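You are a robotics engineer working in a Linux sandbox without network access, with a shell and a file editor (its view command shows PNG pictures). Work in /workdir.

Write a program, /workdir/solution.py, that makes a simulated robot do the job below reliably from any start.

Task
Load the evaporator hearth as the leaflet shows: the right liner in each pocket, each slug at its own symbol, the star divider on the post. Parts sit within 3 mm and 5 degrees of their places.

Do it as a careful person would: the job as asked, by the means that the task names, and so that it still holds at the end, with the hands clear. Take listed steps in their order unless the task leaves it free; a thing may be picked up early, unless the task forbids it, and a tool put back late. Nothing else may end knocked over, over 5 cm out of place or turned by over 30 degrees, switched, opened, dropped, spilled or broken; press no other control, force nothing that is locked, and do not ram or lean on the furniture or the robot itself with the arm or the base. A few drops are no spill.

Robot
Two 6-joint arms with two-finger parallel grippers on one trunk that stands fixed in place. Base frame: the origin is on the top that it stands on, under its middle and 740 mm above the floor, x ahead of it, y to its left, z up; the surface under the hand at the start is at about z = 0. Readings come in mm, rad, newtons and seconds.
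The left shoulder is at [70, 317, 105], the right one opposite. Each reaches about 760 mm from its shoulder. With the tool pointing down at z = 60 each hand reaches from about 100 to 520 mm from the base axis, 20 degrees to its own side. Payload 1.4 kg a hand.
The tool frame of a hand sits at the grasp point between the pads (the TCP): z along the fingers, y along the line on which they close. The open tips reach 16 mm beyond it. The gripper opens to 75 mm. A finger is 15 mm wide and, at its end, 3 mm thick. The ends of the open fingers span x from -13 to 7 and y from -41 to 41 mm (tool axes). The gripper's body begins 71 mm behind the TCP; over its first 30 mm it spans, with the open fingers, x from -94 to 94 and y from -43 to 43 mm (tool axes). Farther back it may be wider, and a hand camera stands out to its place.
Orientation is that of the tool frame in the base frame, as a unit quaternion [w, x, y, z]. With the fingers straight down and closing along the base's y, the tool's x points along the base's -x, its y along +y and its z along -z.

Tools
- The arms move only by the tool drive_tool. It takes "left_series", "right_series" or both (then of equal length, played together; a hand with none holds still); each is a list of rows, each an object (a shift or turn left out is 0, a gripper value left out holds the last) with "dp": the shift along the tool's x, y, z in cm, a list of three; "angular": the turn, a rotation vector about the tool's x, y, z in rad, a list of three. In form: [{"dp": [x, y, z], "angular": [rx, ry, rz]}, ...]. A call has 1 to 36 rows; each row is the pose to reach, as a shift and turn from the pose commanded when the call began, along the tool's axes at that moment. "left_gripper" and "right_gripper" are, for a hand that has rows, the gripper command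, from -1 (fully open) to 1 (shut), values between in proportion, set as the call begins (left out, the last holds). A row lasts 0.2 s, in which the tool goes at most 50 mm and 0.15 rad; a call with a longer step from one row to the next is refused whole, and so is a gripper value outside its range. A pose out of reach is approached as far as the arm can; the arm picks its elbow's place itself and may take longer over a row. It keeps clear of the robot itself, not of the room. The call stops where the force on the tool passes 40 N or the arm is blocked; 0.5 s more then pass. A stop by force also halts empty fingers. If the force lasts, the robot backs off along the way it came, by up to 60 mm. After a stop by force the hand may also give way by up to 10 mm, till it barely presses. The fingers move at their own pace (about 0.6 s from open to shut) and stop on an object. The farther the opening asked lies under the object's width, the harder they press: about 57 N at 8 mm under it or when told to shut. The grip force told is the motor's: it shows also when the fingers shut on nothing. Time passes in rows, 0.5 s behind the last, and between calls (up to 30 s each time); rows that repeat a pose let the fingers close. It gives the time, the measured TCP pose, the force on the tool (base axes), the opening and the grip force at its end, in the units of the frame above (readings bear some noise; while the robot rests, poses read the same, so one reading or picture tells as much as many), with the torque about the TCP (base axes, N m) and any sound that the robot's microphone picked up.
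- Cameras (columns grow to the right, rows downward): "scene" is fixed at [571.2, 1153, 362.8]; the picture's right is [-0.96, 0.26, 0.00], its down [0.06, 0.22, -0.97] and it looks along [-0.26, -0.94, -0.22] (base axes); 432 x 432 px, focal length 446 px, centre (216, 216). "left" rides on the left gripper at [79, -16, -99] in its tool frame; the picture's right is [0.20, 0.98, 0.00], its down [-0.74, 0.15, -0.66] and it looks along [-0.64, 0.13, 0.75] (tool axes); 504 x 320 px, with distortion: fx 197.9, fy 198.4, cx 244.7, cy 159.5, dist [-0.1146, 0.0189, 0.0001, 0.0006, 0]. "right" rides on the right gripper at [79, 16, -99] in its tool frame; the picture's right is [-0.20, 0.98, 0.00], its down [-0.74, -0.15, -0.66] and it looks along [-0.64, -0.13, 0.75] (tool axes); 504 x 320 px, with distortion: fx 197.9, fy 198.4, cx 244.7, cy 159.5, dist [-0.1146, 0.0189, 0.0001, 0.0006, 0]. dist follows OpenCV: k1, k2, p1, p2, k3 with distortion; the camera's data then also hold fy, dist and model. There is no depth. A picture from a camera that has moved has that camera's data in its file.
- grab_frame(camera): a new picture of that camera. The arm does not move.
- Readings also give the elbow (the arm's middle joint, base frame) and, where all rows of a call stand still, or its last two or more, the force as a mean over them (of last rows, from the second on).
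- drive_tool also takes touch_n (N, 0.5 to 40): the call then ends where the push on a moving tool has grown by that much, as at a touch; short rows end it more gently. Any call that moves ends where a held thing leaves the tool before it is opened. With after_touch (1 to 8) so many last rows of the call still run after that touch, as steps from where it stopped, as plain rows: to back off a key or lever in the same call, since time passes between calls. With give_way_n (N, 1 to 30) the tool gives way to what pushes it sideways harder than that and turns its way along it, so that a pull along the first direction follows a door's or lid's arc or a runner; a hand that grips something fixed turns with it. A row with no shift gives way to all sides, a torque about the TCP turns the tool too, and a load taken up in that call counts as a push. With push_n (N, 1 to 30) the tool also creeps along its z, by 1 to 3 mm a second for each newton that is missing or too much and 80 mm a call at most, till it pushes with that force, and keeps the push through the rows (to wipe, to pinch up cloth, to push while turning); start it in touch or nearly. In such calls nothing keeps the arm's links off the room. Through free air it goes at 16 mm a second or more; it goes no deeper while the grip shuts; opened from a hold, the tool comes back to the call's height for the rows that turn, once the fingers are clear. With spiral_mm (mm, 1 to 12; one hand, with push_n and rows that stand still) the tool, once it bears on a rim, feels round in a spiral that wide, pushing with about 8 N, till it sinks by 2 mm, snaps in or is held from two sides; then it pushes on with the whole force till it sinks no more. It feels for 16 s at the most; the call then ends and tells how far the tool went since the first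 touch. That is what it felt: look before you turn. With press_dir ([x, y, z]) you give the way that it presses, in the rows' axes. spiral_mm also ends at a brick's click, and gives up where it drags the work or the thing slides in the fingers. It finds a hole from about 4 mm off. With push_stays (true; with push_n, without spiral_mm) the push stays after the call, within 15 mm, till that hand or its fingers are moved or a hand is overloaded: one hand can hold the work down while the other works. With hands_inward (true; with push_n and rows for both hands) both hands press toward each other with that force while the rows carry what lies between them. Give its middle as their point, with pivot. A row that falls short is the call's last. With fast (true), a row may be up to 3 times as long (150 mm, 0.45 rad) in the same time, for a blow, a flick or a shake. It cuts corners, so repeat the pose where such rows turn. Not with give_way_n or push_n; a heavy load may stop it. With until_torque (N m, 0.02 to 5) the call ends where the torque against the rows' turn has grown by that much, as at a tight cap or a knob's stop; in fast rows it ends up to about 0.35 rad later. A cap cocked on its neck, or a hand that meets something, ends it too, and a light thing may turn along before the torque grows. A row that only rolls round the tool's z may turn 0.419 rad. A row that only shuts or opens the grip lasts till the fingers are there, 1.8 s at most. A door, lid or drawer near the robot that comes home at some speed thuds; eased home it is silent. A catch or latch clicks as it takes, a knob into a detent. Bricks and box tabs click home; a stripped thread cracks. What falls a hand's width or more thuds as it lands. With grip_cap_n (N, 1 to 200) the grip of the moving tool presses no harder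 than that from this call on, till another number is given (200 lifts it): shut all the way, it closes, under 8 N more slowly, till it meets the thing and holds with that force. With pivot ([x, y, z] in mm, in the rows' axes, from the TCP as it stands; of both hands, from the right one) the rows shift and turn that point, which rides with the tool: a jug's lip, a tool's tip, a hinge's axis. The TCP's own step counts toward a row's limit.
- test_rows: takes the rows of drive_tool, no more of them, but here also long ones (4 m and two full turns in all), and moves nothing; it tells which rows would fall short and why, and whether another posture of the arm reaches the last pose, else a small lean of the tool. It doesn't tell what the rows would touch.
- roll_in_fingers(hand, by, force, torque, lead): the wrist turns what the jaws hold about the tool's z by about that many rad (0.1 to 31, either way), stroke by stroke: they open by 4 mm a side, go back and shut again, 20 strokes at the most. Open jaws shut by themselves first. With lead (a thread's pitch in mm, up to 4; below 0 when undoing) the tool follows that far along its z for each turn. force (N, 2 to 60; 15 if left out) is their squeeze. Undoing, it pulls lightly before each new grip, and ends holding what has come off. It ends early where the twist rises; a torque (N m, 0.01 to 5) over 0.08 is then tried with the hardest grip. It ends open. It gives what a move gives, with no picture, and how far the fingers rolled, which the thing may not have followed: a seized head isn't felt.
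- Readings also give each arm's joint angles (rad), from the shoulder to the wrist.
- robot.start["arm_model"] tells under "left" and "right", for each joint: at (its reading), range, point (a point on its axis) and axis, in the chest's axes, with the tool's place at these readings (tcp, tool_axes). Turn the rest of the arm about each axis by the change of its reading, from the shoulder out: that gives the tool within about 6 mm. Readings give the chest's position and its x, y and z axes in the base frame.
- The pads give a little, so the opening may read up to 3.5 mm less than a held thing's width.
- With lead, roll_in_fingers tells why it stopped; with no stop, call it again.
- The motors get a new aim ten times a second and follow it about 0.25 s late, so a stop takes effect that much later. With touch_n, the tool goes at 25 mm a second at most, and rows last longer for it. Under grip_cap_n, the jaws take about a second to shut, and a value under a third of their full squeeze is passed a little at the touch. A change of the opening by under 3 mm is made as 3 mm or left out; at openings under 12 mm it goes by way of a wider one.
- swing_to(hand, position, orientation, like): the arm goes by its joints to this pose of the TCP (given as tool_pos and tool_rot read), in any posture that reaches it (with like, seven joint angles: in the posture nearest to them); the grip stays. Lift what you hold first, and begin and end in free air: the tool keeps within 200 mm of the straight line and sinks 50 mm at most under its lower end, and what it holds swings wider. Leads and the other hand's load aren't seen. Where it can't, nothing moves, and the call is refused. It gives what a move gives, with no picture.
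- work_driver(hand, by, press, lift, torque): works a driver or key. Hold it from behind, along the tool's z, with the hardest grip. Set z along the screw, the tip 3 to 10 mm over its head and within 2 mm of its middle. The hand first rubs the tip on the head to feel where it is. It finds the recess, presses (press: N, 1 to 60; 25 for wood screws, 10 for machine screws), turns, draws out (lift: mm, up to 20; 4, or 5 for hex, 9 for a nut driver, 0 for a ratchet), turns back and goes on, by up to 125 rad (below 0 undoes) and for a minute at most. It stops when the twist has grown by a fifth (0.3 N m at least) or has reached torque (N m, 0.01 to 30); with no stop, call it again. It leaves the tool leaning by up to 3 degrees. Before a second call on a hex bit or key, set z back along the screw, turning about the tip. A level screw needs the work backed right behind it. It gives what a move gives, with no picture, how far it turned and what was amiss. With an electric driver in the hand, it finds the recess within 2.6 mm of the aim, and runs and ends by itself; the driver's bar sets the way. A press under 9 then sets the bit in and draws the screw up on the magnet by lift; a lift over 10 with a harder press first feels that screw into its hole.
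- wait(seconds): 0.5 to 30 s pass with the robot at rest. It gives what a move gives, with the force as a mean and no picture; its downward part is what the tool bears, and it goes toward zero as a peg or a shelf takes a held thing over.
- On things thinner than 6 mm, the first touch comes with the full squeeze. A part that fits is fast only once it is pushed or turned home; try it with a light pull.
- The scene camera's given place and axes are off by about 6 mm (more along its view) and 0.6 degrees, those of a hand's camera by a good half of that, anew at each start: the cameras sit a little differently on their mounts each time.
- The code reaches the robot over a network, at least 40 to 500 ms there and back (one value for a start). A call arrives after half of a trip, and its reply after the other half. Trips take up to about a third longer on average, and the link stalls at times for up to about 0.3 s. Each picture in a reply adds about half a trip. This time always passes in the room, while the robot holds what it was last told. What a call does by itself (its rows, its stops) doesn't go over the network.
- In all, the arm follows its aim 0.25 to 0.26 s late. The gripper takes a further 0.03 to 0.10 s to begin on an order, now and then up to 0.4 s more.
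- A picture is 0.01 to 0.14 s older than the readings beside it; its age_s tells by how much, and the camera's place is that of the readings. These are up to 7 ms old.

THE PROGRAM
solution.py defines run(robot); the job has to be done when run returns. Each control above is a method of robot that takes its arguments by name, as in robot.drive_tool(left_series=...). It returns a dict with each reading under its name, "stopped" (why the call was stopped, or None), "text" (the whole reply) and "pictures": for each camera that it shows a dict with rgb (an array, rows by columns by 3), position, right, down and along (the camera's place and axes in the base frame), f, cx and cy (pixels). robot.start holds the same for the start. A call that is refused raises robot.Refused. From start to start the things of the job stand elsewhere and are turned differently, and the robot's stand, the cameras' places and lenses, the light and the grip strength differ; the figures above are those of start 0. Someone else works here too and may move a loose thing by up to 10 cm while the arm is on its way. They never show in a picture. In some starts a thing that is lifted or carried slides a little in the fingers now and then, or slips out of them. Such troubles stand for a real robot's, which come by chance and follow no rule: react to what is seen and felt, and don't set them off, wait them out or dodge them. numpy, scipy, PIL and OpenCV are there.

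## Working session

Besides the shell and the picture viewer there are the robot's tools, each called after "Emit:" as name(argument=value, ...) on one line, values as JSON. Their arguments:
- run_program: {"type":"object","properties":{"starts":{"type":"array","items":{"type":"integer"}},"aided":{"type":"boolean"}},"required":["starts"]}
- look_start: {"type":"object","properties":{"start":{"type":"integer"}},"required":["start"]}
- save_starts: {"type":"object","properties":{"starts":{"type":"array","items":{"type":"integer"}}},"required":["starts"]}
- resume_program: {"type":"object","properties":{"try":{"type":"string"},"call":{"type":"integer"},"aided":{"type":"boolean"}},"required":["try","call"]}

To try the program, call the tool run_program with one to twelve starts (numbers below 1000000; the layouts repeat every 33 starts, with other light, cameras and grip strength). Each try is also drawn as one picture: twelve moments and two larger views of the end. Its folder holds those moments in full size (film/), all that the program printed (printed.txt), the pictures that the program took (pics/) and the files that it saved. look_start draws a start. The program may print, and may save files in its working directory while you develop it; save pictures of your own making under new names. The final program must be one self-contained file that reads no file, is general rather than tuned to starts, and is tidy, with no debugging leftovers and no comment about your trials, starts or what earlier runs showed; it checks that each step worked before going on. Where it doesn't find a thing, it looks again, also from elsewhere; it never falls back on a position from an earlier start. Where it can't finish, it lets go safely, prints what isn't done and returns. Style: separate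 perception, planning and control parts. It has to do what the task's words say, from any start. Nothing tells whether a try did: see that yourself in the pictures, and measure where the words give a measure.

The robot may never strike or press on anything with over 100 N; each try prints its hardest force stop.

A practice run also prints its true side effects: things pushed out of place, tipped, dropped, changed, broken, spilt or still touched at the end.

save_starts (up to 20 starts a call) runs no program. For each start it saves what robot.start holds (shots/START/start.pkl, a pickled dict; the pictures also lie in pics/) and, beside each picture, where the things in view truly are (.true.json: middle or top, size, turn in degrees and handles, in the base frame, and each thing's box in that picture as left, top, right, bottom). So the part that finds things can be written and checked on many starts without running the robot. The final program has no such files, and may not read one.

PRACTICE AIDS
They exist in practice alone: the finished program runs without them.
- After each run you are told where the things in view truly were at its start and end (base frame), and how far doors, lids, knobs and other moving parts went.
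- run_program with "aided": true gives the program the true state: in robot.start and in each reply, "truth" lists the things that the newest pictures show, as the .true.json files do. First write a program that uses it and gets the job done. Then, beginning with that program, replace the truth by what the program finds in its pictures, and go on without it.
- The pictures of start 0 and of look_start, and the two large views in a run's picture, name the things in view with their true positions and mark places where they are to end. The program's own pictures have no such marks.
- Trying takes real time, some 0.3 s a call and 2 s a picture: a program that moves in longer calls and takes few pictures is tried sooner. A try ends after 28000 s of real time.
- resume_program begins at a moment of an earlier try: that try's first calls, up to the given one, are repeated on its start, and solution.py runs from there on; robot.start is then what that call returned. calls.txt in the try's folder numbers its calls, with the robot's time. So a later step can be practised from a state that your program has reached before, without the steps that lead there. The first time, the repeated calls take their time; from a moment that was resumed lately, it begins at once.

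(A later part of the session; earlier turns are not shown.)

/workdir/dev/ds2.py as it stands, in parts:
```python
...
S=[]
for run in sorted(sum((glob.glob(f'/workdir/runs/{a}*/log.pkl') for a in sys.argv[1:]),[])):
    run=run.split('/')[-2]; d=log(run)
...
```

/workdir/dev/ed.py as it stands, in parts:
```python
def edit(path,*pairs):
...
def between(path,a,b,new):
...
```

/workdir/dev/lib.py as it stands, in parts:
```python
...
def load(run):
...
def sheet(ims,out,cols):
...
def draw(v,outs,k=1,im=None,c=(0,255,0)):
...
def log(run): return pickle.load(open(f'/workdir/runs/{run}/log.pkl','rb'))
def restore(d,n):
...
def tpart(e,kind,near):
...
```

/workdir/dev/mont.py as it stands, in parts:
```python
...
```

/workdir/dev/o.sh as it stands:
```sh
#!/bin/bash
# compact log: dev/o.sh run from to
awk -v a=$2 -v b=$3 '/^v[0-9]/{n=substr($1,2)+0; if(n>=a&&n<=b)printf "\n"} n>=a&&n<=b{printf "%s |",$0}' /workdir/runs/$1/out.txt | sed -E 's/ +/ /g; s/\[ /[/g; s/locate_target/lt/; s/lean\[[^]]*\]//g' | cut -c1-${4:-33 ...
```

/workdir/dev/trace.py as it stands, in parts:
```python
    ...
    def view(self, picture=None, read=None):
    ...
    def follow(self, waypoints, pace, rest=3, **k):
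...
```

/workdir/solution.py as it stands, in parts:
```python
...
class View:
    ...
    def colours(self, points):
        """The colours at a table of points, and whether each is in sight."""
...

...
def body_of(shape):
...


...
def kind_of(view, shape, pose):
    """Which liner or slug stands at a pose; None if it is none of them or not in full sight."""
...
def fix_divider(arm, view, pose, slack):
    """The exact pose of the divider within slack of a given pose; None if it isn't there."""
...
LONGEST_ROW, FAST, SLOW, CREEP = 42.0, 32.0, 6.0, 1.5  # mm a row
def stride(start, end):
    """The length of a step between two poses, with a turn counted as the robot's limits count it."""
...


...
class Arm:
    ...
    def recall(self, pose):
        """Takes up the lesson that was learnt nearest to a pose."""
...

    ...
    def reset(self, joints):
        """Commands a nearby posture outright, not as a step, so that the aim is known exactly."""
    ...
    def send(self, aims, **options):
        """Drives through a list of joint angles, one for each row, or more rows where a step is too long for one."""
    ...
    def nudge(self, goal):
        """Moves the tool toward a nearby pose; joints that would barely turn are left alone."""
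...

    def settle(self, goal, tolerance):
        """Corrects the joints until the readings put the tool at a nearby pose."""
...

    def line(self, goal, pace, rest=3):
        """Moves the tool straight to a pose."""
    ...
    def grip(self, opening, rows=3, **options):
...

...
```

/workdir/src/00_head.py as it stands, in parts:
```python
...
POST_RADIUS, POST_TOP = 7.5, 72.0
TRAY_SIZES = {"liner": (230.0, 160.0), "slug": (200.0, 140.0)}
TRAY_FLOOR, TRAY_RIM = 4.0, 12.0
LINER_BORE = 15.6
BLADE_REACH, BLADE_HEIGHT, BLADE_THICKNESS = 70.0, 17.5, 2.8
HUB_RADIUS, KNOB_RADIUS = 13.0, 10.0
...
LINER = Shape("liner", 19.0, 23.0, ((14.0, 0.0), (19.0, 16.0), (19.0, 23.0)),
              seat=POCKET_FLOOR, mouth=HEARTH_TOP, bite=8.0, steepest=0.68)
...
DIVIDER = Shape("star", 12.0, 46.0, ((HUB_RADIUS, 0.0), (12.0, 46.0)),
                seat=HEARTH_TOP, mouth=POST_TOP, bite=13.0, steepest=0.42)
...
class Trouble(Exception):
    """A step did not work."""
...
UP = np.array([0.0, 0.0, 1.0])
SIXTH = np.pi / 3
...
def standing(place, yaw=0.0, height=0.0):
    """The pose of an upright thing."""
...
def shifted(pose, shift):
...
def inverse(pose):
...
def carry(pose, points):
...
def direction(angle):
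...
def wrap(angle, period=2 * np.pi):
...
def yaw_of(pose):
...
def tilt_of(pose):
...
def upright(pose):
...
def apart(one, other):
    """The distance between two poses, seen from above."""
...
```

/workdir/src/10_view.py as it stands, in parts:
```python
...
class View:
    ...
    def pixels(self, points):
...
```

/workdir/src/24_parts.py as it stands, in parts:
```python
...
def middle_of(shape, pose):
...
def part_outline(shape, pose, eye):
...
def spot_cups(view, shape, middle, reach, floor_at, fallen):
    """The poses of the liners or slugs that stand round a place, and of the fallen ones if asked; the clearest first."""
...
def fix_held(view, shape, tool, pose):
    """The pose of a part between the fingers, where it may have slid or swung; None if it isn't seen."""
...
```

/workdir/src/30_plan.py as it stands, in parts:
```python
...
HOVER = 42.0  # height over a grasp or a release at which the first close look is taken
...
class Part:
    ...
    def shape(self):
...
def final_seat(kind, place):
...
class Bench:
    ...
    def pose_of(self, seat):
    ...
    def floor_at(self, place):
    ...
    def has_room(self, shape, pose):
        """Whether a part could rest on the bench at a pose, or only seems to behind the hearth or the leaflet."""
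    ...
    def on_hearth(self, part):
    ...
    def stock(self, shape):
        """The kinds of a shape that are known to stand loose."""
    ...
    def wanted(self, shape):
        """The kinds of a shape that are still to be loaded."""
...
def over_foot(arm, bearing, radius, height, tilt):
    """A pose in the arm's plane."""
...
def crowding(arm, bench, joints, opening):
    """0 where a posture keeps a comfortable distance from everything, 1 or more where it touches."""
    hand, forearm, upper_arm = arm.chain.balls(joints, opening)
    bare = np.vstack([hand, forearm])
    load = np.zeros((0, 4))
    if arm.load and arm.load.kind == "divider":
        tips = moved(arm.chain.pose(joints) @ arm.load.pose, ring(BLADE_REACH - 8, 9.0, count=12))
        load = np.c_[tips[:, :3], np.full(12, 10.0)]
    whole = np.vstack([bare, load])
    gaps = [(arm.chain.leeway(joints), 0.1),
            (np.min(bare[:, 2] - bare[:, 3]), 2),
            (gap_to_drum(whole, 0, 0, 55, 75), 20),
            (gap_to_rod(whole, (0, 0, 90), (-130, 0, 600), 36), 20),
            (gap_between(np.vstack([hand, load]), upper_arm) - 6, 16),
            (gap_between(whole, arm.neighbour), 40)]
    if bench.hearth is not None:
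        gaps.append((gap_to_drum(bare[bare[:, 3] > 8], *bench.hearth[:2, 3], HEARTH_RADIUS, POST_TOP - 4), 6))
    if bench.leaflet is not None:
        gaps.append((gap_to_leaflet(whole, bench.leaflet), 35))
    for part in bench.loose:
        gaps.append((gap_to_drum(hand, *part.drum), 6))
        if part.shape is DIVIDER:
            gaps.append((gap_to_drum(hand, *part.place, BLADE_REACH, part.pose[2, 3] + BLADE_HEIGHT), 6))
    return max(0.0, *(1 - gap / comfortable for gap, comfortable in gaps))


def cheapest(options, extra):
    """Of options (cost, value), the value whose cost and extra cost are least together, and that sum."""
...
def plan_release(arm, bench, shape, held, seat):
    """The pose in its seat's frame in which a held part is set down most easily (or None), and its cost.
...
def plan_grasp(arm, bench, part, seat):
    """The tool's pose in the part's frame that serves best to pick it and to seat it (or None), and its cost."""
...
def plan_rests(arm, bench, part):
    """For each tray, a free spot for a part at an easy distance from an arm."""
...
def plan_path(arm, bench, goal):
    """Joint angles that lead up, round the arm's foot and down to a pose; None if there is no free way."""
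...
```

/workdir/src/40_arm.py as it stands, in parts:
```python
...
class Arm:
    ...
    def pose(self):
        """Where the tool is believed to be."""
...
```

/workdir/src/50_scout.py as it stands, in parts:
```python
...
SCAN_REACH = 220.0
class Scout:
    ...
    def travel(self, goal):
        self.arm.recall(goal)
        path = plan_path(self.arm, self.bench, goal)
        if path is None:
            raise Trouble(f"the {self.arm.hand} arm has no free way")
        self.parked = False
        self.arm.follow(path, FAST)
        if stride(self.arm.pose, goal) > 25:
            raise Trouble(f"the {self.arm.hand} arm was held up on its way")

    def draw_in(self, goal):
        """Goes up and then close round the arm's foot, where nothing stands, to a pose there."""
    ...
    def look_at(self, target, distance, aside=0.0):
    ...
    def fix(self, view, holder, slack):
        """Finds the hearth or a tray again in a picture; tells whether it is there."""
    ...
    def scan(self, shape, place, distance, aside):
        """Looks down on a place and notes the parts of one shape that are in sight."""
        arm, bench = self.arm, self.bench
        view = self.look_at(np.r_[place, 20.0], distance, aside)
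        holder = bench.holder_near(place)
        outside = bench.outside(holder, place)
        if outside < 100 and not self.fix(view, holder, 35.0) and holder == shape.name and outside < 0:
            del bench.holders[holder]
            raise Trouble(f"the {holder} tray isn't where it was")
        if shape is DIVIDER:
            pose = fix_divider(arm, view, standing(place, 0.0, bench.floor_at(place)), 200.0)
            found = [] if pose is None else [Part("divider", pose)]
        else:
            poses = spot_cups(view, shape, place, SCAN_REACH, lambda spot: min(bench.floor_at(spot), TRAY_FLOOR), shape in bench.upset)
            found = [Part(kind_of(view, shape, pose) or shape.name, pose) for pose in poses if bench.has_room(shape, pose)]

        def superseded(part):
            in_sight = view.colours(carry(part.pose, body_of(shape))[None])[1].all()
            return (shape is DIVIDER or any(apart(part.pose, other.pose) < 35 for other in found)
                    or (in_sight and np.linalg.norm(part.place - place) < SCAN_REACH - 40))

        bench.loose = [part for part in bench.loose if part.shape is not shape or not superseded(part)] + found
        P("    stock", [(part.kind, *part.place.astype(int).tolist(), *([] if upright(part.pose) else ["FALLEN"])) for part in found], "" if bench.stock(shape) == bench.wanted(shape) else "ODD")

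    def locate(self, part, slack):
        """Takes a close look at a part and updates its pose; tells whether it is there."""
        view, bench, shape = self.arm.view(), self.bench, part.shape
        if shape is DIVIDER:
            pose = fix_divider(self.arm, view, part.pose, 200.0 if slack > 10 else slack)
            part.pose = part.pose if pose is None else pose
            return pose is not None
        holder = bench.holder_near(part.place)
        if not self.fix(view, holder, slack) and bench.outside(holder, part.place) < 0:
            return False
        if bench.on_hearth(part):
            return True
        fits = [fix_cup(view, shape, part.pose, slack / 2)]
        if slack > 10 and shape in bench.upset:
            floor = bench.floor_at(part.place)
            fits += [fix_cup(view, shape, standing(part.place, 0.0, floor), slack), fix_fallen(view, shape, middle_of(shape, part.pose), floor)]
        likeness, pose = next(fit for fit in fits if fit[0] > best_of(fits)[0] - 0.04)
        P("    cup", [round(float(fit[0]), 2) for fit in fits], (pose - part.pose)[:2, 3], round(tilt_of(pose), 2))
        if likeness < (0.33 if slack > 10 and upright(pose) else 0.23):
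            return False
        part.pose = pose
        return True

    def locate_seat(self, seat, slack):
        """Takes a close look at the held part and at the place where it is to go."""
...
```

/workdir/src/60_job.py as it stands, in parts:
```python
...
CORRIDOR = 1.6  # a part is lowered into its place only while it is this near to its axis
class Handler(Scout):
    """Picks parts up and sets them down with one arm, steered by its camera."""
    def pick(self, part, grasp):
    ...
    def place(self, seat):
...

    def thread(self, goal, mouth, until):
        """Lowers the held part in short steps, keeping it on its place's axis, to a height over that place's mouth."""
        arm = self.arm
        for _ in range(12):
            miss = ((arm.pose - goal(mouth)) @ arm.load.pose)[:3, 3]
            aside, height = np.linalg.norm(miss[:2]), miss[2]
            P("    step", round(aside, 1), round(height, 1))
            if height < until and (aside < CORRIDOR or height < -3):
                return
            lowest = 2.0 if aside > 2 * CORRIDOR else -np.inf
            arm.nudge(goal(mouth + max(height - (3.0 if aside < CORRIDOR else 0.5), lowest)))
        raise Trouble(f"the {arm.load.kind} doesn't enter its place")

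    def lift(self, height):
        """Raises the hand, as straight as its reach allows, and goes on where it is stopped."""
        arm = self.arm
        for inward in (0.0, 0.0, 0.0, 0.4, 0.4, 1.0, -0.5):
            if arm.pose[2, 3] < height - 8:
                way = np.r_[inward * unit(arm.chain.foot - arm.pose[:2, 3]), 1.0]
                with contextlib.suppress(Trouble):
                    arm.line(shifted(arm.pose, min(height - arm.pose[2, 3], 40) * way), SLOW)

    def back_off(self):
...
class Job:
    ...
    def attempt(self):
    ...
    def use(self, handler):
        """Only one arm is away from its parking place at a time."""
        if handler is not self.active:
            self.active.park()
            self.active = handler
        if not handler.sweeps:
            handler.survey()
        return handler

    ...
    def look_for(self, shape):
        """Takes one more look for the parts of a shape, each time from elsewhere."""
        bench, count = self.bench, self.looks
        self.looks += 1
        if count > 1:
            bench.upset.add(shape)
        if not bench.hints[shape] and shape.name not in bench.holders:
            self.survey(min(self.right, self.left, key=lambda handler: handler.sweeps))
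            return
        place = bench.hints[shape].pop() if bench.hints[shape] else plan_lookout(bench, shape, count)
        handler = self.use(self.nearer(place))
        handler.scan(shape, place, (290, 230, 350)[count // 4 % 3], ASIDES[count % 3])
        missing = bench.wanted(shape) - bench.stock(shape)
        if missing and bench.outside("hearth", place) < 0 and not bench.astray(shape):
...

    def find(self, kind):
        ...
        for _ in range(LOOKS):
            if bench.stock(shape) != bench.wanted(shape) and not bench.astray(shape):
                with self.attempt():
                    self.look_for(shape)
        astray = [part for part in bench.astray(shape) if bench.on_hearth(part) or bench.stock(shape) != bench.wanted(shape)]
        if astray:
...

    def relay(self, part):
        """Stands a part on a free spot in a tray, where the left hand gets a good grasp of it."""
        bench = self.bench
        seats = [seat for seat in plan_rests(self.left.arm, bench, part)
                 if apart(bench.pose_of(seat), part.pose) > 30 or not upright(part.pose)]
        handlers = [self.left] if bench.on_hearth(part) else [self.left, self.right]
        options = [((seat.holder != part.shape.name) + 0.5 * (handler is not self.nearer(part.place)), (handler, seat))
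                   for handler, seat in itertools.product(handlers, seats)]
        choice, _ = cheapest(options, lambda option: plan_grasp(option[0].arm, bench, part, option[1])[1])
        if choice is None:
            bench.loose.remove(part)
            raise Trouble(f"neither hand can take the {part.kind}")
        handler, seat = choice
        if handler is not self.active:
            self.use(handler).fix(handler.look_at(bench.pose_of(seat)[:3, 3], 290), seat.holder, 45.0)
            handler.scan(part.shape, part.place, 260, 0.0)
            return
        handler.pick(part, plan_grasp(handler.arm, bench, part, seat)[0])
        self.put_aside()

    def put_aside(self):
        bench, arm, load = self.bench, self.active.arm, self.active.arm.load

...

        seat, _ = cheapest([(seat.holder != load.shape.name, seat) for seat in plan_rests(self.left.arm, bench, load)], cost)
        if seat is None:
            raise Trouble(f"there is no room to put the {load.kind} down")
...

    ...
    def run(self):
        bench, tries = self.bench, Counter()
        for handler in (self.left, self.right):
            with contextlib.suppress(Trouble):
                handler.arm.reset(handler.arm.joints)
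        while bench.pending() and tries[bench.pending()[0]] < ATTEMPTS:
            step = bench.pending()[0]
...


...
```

View /workdir/view/a.png

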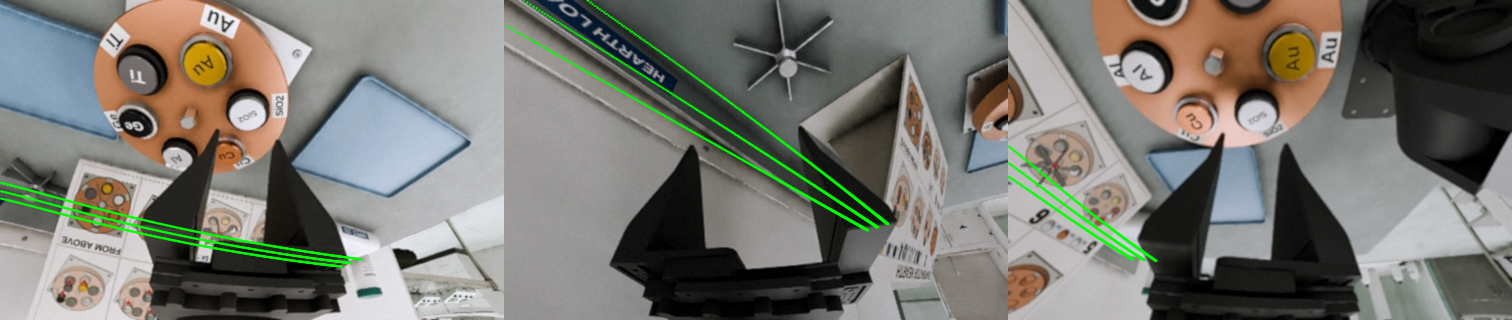

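```bash
cd /workdir && cat > /tmp/a.py <<'E'
exec(open('/workdir/dev/lib.py').read())
P=lambda *a:None
ims=[]
for run,n,kind,near in (('021_start42',21,'molybdenum',(545,406,16)),('021_start52',24,'alumina',(300,480,16))):
    J,A,v,e=restore(log(run),n); b=J.bench; J.left.fix(v,'liner',35.)
    t=tpart(e,kind,near); print(t['centre'],t.get('tilt'))
    f=fix_cup
    def fix_cup(v,s,p,sl):
        r=f(v,s,p,sl)
        if np.linalg.norm(middle_of(s,r[1])-t['centre'])<35: print(middle_of(s,p),round(r[0],2),middle_of(s,r[1]),round(tilt_of(r[1]),1))
        return r
    spot_cups(v,LINER,np.array(near[:2]),220,lambda p:4.,True); print('direct')
    l,p=fix_cup(v,LINER,standing(t['centre'],0,4.),15.); fix_cup=f
    c=(v.pixels(middle_of(LINER,p))*5).astype(int)
    for o in (part_outline(LINER,p,v.eye)[:1],part_outline(LINER,p,v.eye)): ims.append(draw(v,o,5)[c[1]-150:c[1]+150,c[0]-150:c[0]+150])
sheet(ims,'view/a.png',4)
E
python3 /tmp/a.py; dev/o.sh 021_start59 103 104 500
```

```text
[541.0, 406.0, 16.0] 0
[547.5 405.5  15.5] 0.43 [546.45 405.28  15.5 ] 0.0
[557.39 406.03  21.55] 0.49 [556.83 406.01  21.55] 1.4
[549.39 408.03  21.55] 0.34 [549.71 407.18  21.55] 1.4
[557.39 408.03  21.55] 0.47 [556.9  406.84  21.55] 1.3
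[549.39 404.03  21.55] 0.3 [550.13 402.25  21.55] 1.3
[553.39 406.03  15.5 ] 0.2 [544.3 405.6  15.5] 3.1
[525.  401.   15.5] 0.22 [529.45 402.3   15.5 ] 0.0
[540.32 403.39  21.55] 0.31 [539.61 403.21  21.55] 1.3
[540.32 403.39  21.55] 0.26 [541.02 403.45  21.55] 1.4
[544.32 405.39  21.55] 0.31 [547.61 407.88  21.55] 1.4
[540.32 405.39  21.55] 0.28 [541.54 405.39  21.55] 1.4
[530.32 401.39  15.5 ] 0.21 [544.41 405.79  15.5 ] 3.1
direct
[541.  406.   15.5] 0.43 [546.45 405.28  15.5 ] 0.0
[306.0, 480.0, 16.0] 0
[301.  481.   15.5] 0.44 [303.78 482.29  15.5 ] 0.0
[311.68 488.35  21.55] 0.38 [311.62 489.47  21.55] 1.4
[313.68 486.35  21.55] 0.42 [314.17 486.89  21.55] 1.3
[305.68 480.35  21.55] 0.27 [305.26 480.39  21.55] 1.4
[307.68 488.35  21.55] 0.29 [307.41 488.56  21.55] 1.3
[305.68 484.35  15.5 ] 0.55 [302.39 481.16  15.5 ] 3.1
[325.81 448.73  15.5 ] 0.17 [325.24 451.3   15.5 ] 3.1
direct
[306.  480.   15.5] 0.44 [303.78 482.29  15.5 ] 0.0

v103 t689 place/locate_seat [303.2 134.8 124.3] tilt 5 roll 29 open 23.3 F [4. -3.7 0. ] | fix_held q0.55/0.55/0.55 top[-1.7 0.2 1.6] was[-1.5 0.1 1.4] rot[-0. 0.1 -0. ] | level q0.81 s0.55 d[0.3 -0.3]  rise 0.4 | step 2.3 4.6 | step 1.2 2.2 |
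v104 t691 place/locate_seat [302.4 133. 121.6] tilt 5 roll 29 open 23.3 F [5.2 -3.9 0.7] | fix_held q0.55/0.55/0.55 top[-1.8 0.2 1.7] was[-1.7 0.2 1.6] rot[-0. 0.1 -0. ] | level q0.80 s0.55 d[-1.2 -1.6]  rise 0.5 | step 2.7 2.2 | step 2.2 2.0 | step 1.5 1.8 | step 1.7 1.6 | step 1.4 1.8 | step 1.4 1.6 | step 1.7 1.5 | step 1.5 1.6 | step 1.5 1.5 | step 1.5 1.5 | step 1.6 1.5 | step 1.8 1.8 | TROUBLE the divider doesn't enter its place |
```

View /workdir/view/a.png

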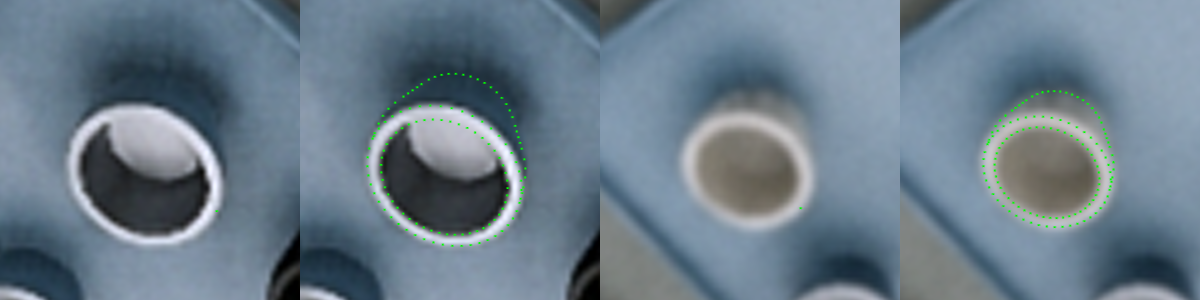

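```bash
cd /workdir && cat > dev/st.py <<'E'
exec(open('/workdir/dev/lib.py').read())
import re
P=lambda *a:None
np.set_printoptions(precision=1)
for f in sorted(sum((glob.glob(f'/workdir/runs/{a}*/log.pkl') for a in sys.argv[1:]),[])):
    run=f.split('/')[-2]; d=log(run); T=re.split(r'\nv(?=\d)','\n'+open(f.replace('log.pkl','out.txt')).read())[1:]
    for n,e in enumerate(d['log']):
        if e['load'] and e['load'][0]=='divider' and 'step' in T[n] and 'step' in T[n-1]:
            J,A,v,_=restore(d,n); b=J.bench; A.view=lambda:v; s=final_seat('divider','post'); J.left.locate_seat(s,6.)
            m=inverse(b.pose_of(s))@A.pose@A.load.pose; off=(A.pose@A.load.pose-b.pose_of(s))[:3,3]-16*UP
            t=e['truth'] and tpart(e,'divider',A.pose[:3,3]); te=e['truth'] and tpart(d['log'][-1],'divider',A.pose[:3,3])
            print(run,'est',off,'yaw %.1f tilt %.1f'%(np.degrees(wrap(yaw_of(m),SIXTH)),np.degrees(tilt_of(m))),*(('true',np.array(t['centre'])-te['centre']-16*UP,wrap(t['yaw']-te['yaw'],60),t.get('tilt')) if t and te else ()),' '.join(f'{a}/{h}' for a,h in re.findall(r'step (\S+) (\S+)',T[n])))
E
python3 dev/st.py 016 017 021
```

```text
017_start100 est [-1.3  0.4 -1.8] yaw 0.0 tilt 0.7 true [ 0.  0. -4.] 0.0 1 1.4/-1.8 1.4/-7.2
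017_start101 est [-0.3 -0.1 -4.9] yaw 0.5 tilt 0.7 true [ 0.  0. -7.] 1.0 0 0.4/-4.9
017_start103 est [0.1 0.3 0.2] yaw 0.3 tilt 0.1 true [ 1.  0. -1.] 0.0 0 0.3/0.2 1.0/-5.8
017_start104 est [-1.9  0.4 -3.3] yaw -0.1 tilt 0.2 true [ 0.  0. -5.] 0.0 1 2.0/-3.3Traceback (most recent call last):
  File "/workdir/dev/st.py", line 9, in <module>
    J,A,v,_=restore(d,n); b=J.bench; A.view=lambda:v; s=final_seat('divider','post'); J.left.locate_seat(s,6.)
                                                                                      ~~~~~~~~~~~~~~~~~~^^^^^^
  File "<string>", line 1649, in locate_seat
  File "<string>", line 1377, in view
  File "<string>", line 1372, in picture
AttributeError: 'FakeRobot' object has no attribute 'grab_frame'
```

```bash
cd /workdir && sed -i "s/if e\['load'\] and e/if e['hand']=='left' and e['read'][2,3]>90 and e['load'] and e/" dev/st.py && python3 dev/st.py 016 017 021 | tail -n +5; dev/o.sh 021_start59 101 103 400
```

```text
017_start105 est [0.8 1.1 3.1] yaw 0.4 tilt 0.3 true [2. 1. 1.] 0.0 0 1.4/3.1 1.3/-1.3 1.4/-5.2
017_start106 est [-1.1  0.6 -2.9] yaw 0.2 tilt 0.5 true [ 1.  0. -4.] 0.0 0 1.2/-2.9 1.5/-7.4
017_start107 est [-0.6  1.5  1.8] yaw 0.1 tilt 0.7 true [0. 1. 0.] 0.0 0 1.6/1.9 0.8/-0.0 1.6/-4.3
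021_start42 est [-0.5  1.5  3. ] yaw 0.5 tilt 0.5 true [0. 1. 1.] 0.0 0 1.5/3.1 1.3/-2.7 1.1/-7.9
021_start45 est [1.3 0.3 2.2] yaw 0.3 tilt 0.5 true [2. 0. 0.] 0.0 0 1.3/2.2 0.8/-4.6
021_start52 est [-0.4 -1.7  2.5] yaw -0.1 tilt 0.1 true [ 1. -2.  1.] 0.0 1 1.7/2.5 0.5/1.4 1.0/-2.2 1.2/-6.5
021_start58 est [-0.9  0.8 -0.8] yaw -0.2 tilt 0.4 true [ 0.  1. -3.] 0.0 0 1.2/-0.8 1.6/-4.3
021_start59 est [2.4 1.3 2.2] yaw 0.3 tilt 0.2 true [3. 1. 0.] 1.0 1 2.7/2.2 2.2/2.0 1.5/1.8 1.7/1.6 1.4/1.8 1.4/1.6 1.7/1.5 1.5/1.6 1.5/1.5 1.5/1.5 1.6/1.5 1.8/1.8
021_start59 est [-0.5  1.1  0.9] yaw 0.4 tilt 0.4 true [ 1.  1. -1.] 1.0 1 1.2/0.9 0.6/-0.4 0.9/-4.4
021_start60 est [-0.9  0.8  1.3] yaw 0.4 tilt 0.3 true [ 0.  0. -1.] 1.0 0 1.2/1.3 0.8/-2.8 0.8/-8.1

v101 t680 pick/locate [211. -31.5 52.3] tilt 6 roll 1 open 23.3 F [0.8 -0.4 -0.2] | level q0.78 s0.89 d[0.6 0.7]  rise -11.6 |
v102 t686 place/locate_seat [301.9 131.9 140.1] tilt 5 roll 28 open 23.3 F [-5.2 2.6 -6.2] | fix_held q0.53/0.53/0.53 top[-1.5 0.1 1.4] was[-1.7 0.1 2. ] rot[0.2 -0.4 0. ] | level q0.77 s0.61 d[-0. 3.3]  rise 0.7 |
v103 t689 place/locate_seat [303.2 134.8 124.3] tilt 5 roll 29 open 23.3 F [4. -3.7 0. ] | fix_held q0.55/0.55/0.55 top[-1.7 0.2 1.6] was[-1.5 0.1 1.4] rot[-0. 0.1 -0. ] | level q0.81 s0.55 d[0.3 -0.3]  rise 0.4 | step 2.3 4.6 | step 1.2 2.2 |
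```

```bash
cd /workdir && cat > /tmp/a.py <<'E'
exec(open('/workdir/dev/lib.py').read())
import re
P=lambda *a:None
S=[]
for f in sorted(sum((glob.glob(f'/workdir/runs/{a}*/log.pkl') for a in ('016','017','021')),[])):
    run=f.split('/')[-2]; d=log(run)
    for n,e in enumerate(d['log']):
        if e['hand']=='left' and e['read'][2,3]>108 and e['load'] and e['load'][0]=='divider' and 'locate_seat' in e['tag']:
            J,A,v,_=restore(d,n); t=tpart(e,'divider',A.pose[:3,3]); te=tpart(d['log'][-1],'divider',A.pose[:3,3])
            if t and te and te['centre'][2]==79: S.append((dict(start=d['start'],log=[e]),np.array(t['centre'])-te['centre']))
print(te)
for BLADE_REACH,BLADE_HEIGHT in ((70,17.5),(70.8,17.5),(70,18),(70.5,18),(70,19),(70,20)):
    R=[]
    for d,t in S:
        J,A,v,_=restore(d,0); b=J.bench; s=final_seat('divider','post')
        for k in range(3): A.load.pose=inverse(A.pose)@fix_held(v,DIVIDER,A.pose,A.pose@A.load.pose)
        q=fix_held.s[0]
        A.view=lambda:v; J.left.locate_seat(s,6.)
        R.append([*A.pose[:2,:2].T@((A.pose@A.load.pose-b.pose_of(s))[:2,3]-t[:2]),(A.pose@A.load.pose-b.pose_of(s))[2,3]-t[2],q])
    print(BLADE_REACH,BLADE_HEIGHT,len(R),np.mean(R,0),np.std(R,0))
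E
python3 /tmp/a.py
```

```text
{'name': 'star divider', 'centre': [368.0, 198.0, 79.0], 'size': [140.0, 122.0, 46.0], 'yaw': -135.0, 'tilt': 0, 'foot_top_z': [56.0, 102.0]}
70 17.5 53 [1.05 0.17 1.97 0.57] [0.49 0.54 0.51 0.03]
70.8 17.5 53 [0.07 0.31 0.75 0.57] [0.5  0.5  0.51 0.03]
70 18 53 [1.08 0.15 1.5  0.57] [0.5  0.5  0.48 0.03]
70.5 18 53 [0.48 0.24 0.74 0.57] [0.5  0.5  0.51 0.03]
70 19 53 [1.15 0.13 0.56 0.56] [0.48 0.49 0.49 0.03]
70 20 53 [ 1.02  0.23 -0.58  0.57] [0.51 0.62 0.62 0.03]
```

```bash
cd /workdir && cat > /tmp/e.py <<'E'
import sys; sys.path.insert(0,'dev')
from ed import *
edit('src/00_head.py',("= 70.0, 17.5, 2.8","= 70.7, 18.0, 2.8"),
("TRAY_SIZES =","WALL_DISTANCE = 438.0  # from the hearth's middle to the wall behind the bench\nTRAY_SIZES ="))
edit('src/30_plan.py',("""HEARTH_RADIUS, POST_TOP - 4), 6))
""","""HEARTH_RADIUS, POST_TOP - 4), 6))
        gaps.append((np.min(carry(inverse(bench.hearth), bare[:, :3])[:, 0] - bare[:, 3]) + WALL_DISTANCE, 30))
"""))
edit('src/50_scout.py',("""        self.arm.recall(goal)
        path = plan_path(self.arm, self.bench, goal)
        if path is None:
            raise Trouble(f"the {self.arm.hand} arm has no free way")
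        self.parked = False
        self.arm.follow(path, FAST)
        if stride(self.arm.pose, goal) > 25:
            raise Trouble(f"the {self.arm.hand} arm was held up on its way")
""","""        arm = self.arm
        if self.parked:
            self.draw_in(over_foot(arm, 0.0, 190, 200, 0.4))
        arm.recall(goal)
        path = plan_path(arm, self.bench, goal)
        if path is None:
            raise Trouble(f"the {arm.hand} arm has no free way")
        arm.follow(path, FAST)
        if stride(arm.pose, goal) > 25:
            raise Trouble(f"the {arm.hand} arm was held up on its way")
"""))
between('src/50_scout.py','''        if shape is DIVIDER:
            pose = fix_divider(arm, view, standing(place''','    def locate(self','''        if shape is DIVIDER:
            pose = fix_divider(arm, view, standing(place, 0.0, bench.floor_at(place)), 200.0)
            bench.loose = [part for part in bench.loose if part.shape is not DIVIDER]
            bench.loose += [] if pose is None else [Part("divider", pose)]
            return
        self.note_cups(view, shape, place, fallen=False)
        if bench.stock(shape) != bench.wanted(shape):
            self.note_cups(view, shape, place, fallen=True)

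    def note_cups(self, view, shape, place, fallen):
        """Replaces the liners or slugs that are known round a place by those that a picture shows."""
        bench = self.bench
        poses = spot_cups(view, shape, place, SCAN_REACH, lambda spot: min(bench.floor_at(spot), TRAY_FLOOR), fallen)
        found = [Part(kind_of(view, shape, pose) or shape.name, pose) for pose in poses if bench.has_room(shape, pose)]

        def superseded(part):
            in_sight = view.colours(carry(part.pose, body_of(shape))[None])[1].all()
            return (in_sight and np.linalg.norm(part.place - place) < SCAN_REACH - 40
                    or any(np.linalg.norm(part.place - other.place) < 35 for other in found))

        bench.loose = [part for part in bench.loose if part.shape is not shape or not superseded(part)] + found
        P("    stock", [(part.kind, *part.place.astype(int).tolist(), *([] if upright(part.pose) else ["FALLEN"])) for part in found], "" if bench.stock(shape) == bench.wanted(shape) else "ODD")

''')
edit('src/50_scout.py',("if slack > 10 and shape in bench.upset:","if slack > 10 and (shape in bench.upset or not upright(part.pose)):"))
between('src/60_job.py','    def thread(','    def lift(','''    def thread(self, goal, mouth, until):
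        """Lowers the held part in short steps, keeping it on its place's axis, to a height over that place's mouth.

        Where the part catches on the mouth, it is raised again, as it can't be steered while it rests there.
        """
        arm = self.arm
        heights = [np.inf] * 3
        for _ in range(20):
            miss = ((arm.pose - goal(mouth)) @ arm.load.pose)[:3, 3]
            aside, height = np.linalg.norm(miss[:2]), miss[2]
            P("    step", round(aside, 1), round(height, 1))
            if height < until and (aside < CORRIDOR or height < -3):
                return
            if heights[-3] - 1.0 < height < 3.0:
                heights, target = [np.inf] * 3, 5.0
            else:
                heights.append(height)
                target = height - (3.0 if aside < CORRIDOR else 0.5)
            arm.nudge(goal(mouth + (max(target, 2.0) if aside > 2 * CORRIDOR else target)))
        raise Trouble(f"the {arm.load.kind} doesn't enter its place")

''')
edit('src/60_job.py',
("""            self.active = handler
""","""            self.active = handler
            handler.arm.reset(handler.arm.joints)
"""),
("""        if count > 1:
            bench.upset.add(shape)
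""",""),
("""        for handler in (self.left, self.right):
            with contextlib.suppress(Trouble):
                handler.arm.reset(handler.arm.joints)
""","""        with self.attempt():
            self.active.arm.reset(self.active.arm.joints)
"""))
between('src/60_job.py','    def relay(','    def put_aside(','''    def relay(self, part):
        """Stands a part on a free spot in a tray, where the left hand gets a good grasp of it."""
        bench = self.bench
        seats = [seat for seat in plan_rests(self.left.arm, bench, part)
                 if apart(bench.pose_of(seat), part.pose) > 30 or not upright(part.pose)]
        handlers = [self.left] if bench.on_hearth(part) else [self.left, self.right]
        options = [(np.linalg.norm(part.place - handler.arm.chain.foot) / 100 + apart(bench.pose_of(seat), part.pose) / 200, (handler, seat))
                   for handler, seat in itertools.product(handlers, seats)]
        choice, _ = cheapest(options, lambda option: plan_grasp(option[0].arm, bench, part, option[1])[1])
        handler, seat = choice or (self.left, None)
        if handler is self.right:
            self.use(handler).fix(handler.look_at(bench.pose_of(seat)[:3, 3], 290), seat.holder, 45.0)
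            handler.scan(part.shape, part.place, 260, 0.0)
            part = min(bench.loose, key=lambda other: apart(other.pose, part.pose), default=part)
        grasp = plan_grasp(handler.arm, bench, part, seat)[0] if choice and part in bench.loose else None
        if grasp is None:
            bench.loose = [other for other in bench.loose if other is not part]
            raise Trouble(f"neither hand can take the {part.kind}")
        self.use(handler).pick(part, grasp)
        self.put_aside()

''')
edit('src/60_job.py',("""        seat, _ = cheapest([(seat.holder != load.shape.name, seat) for seat in plan_rests(self.left.arm, bench, load)], cost)
""","""        seats = plan_rests(self.left.arm, bench, load)
        seat, _ = cheapest([((seat.holder != load.shape.name) + apart(bench.pose_of(seat), arm.pose) / 200, seat) for seat in seats], cost)
"""))
E
python3 /tmp/e.py; cat > dev/e7.py <<'E'


# ---- dev: own faults, to practise the recovery
_place = Handler.place; _cnt = Counter()
def _faulty(self, seat):
    arm, b, load = self.arm, self.bench, self.arm.load
    rng = np.random.default_rng(int(arm.reply['time'] * 100))
    k = len(b.loaded); _cnt[k] += 1
    if seat.holder != "hearth" or _cnt[k] > 1 or rng.random() > RATE: return _place(self, seat)
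    rest, _ = plan_release(arm, b, load.shape, load.pose, seat)
    goal = lambda h: shifted(b.pose_of(seat) @ rest, h * UP) @ inverse(load.pose)
    if rng.random() < COCK:
        self.travel(goal(HOVER)); self.locate_seat(seat, 20.); arm.line(goal(seat.depth + 8), SLOW); self.locate_seat(seat, 6.)
        off = np.r_[rng.uniform(7, 14) * direction(rng.uniform(0, 6.3)), 0]; P('   !! FAULT cock', load.kind, off)
        arm.settle(shifted(goal(seat.depth + 2), off), 1.0)
        arm.load = None; arm.grip(2 * load.shape.radius + 10); self.lift(arm.pose[2, 3] + 35)
    else:
        path = plan_path(arm, b, goal(HOVER)); n = rng.integers(1, len(path))
        arm.follow(path[:n], FAST, 0); P('   !! FAULT drop', load.kind, arm.pose[:3, 3])
        arm.send(list(np.linspace(arm.aim, path[min(n + 1, len(path) - 1)], 5)[1:]), left_gripper=-0.4); arm.grip(0.)
        raise Trouble("dropped")
Handler.place = _faulty
RATE, COCK = .3, .35
E
cat src/*.py dev/e7.py dev/trace.py > solution.py; python3 -c "import solution"; OMP_NUM_THREADS=1 python3 dev/p1.py 0 8 9 11 12 17 19 26 27 30
```

```text
0 divi>post None 2s liner R None 2s L t26 r0 c0.00 rc0.0 4s slug R t6 r0 c0.00 rc0.1 L t26 r0 c0.00 rc0.3
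8 divi>post None 1s liner R None 2s L t37 r17 c0.17 rc0.1 4s slug R t23 r18 c0.00 rc0.1 L t34 r0 c0.43 rc0.2
11 divi>post None 0s liner R None 2s L t43 r0 c0.00 rc0.1 slug R t14 r0 c0.04 rc0.1 L t43 r0 c0.00 rc0.1
12 divi>post None 0s liner R None 2s L t40 r17 c0.00 rc0.1 NOPATH slug R t26 r0 c0.00 rc0.1 L t40 r17 c0.00 rc0.0
17 divi>post None 1s liner R None 2s L t37 r0 c0.00 rc0.1 slug R t17 r0 c0.00 rc0.0 L t37 r0 c0.00 rc0.1
26 divi>post None 0s liner R None 2s L t52 r17 c0.35 rc0.1 NOPATH slug R t32 r0 c0.04 rc0.1 L t49 r17 c0.49 rc3.4
30 divi>post None 3s liner R None 2s L t26 r0 c0.05 rc0.1 7s slug R t11 r0 c0.00 rc0.1 L t26 r0 c0.05 rc0.0
```

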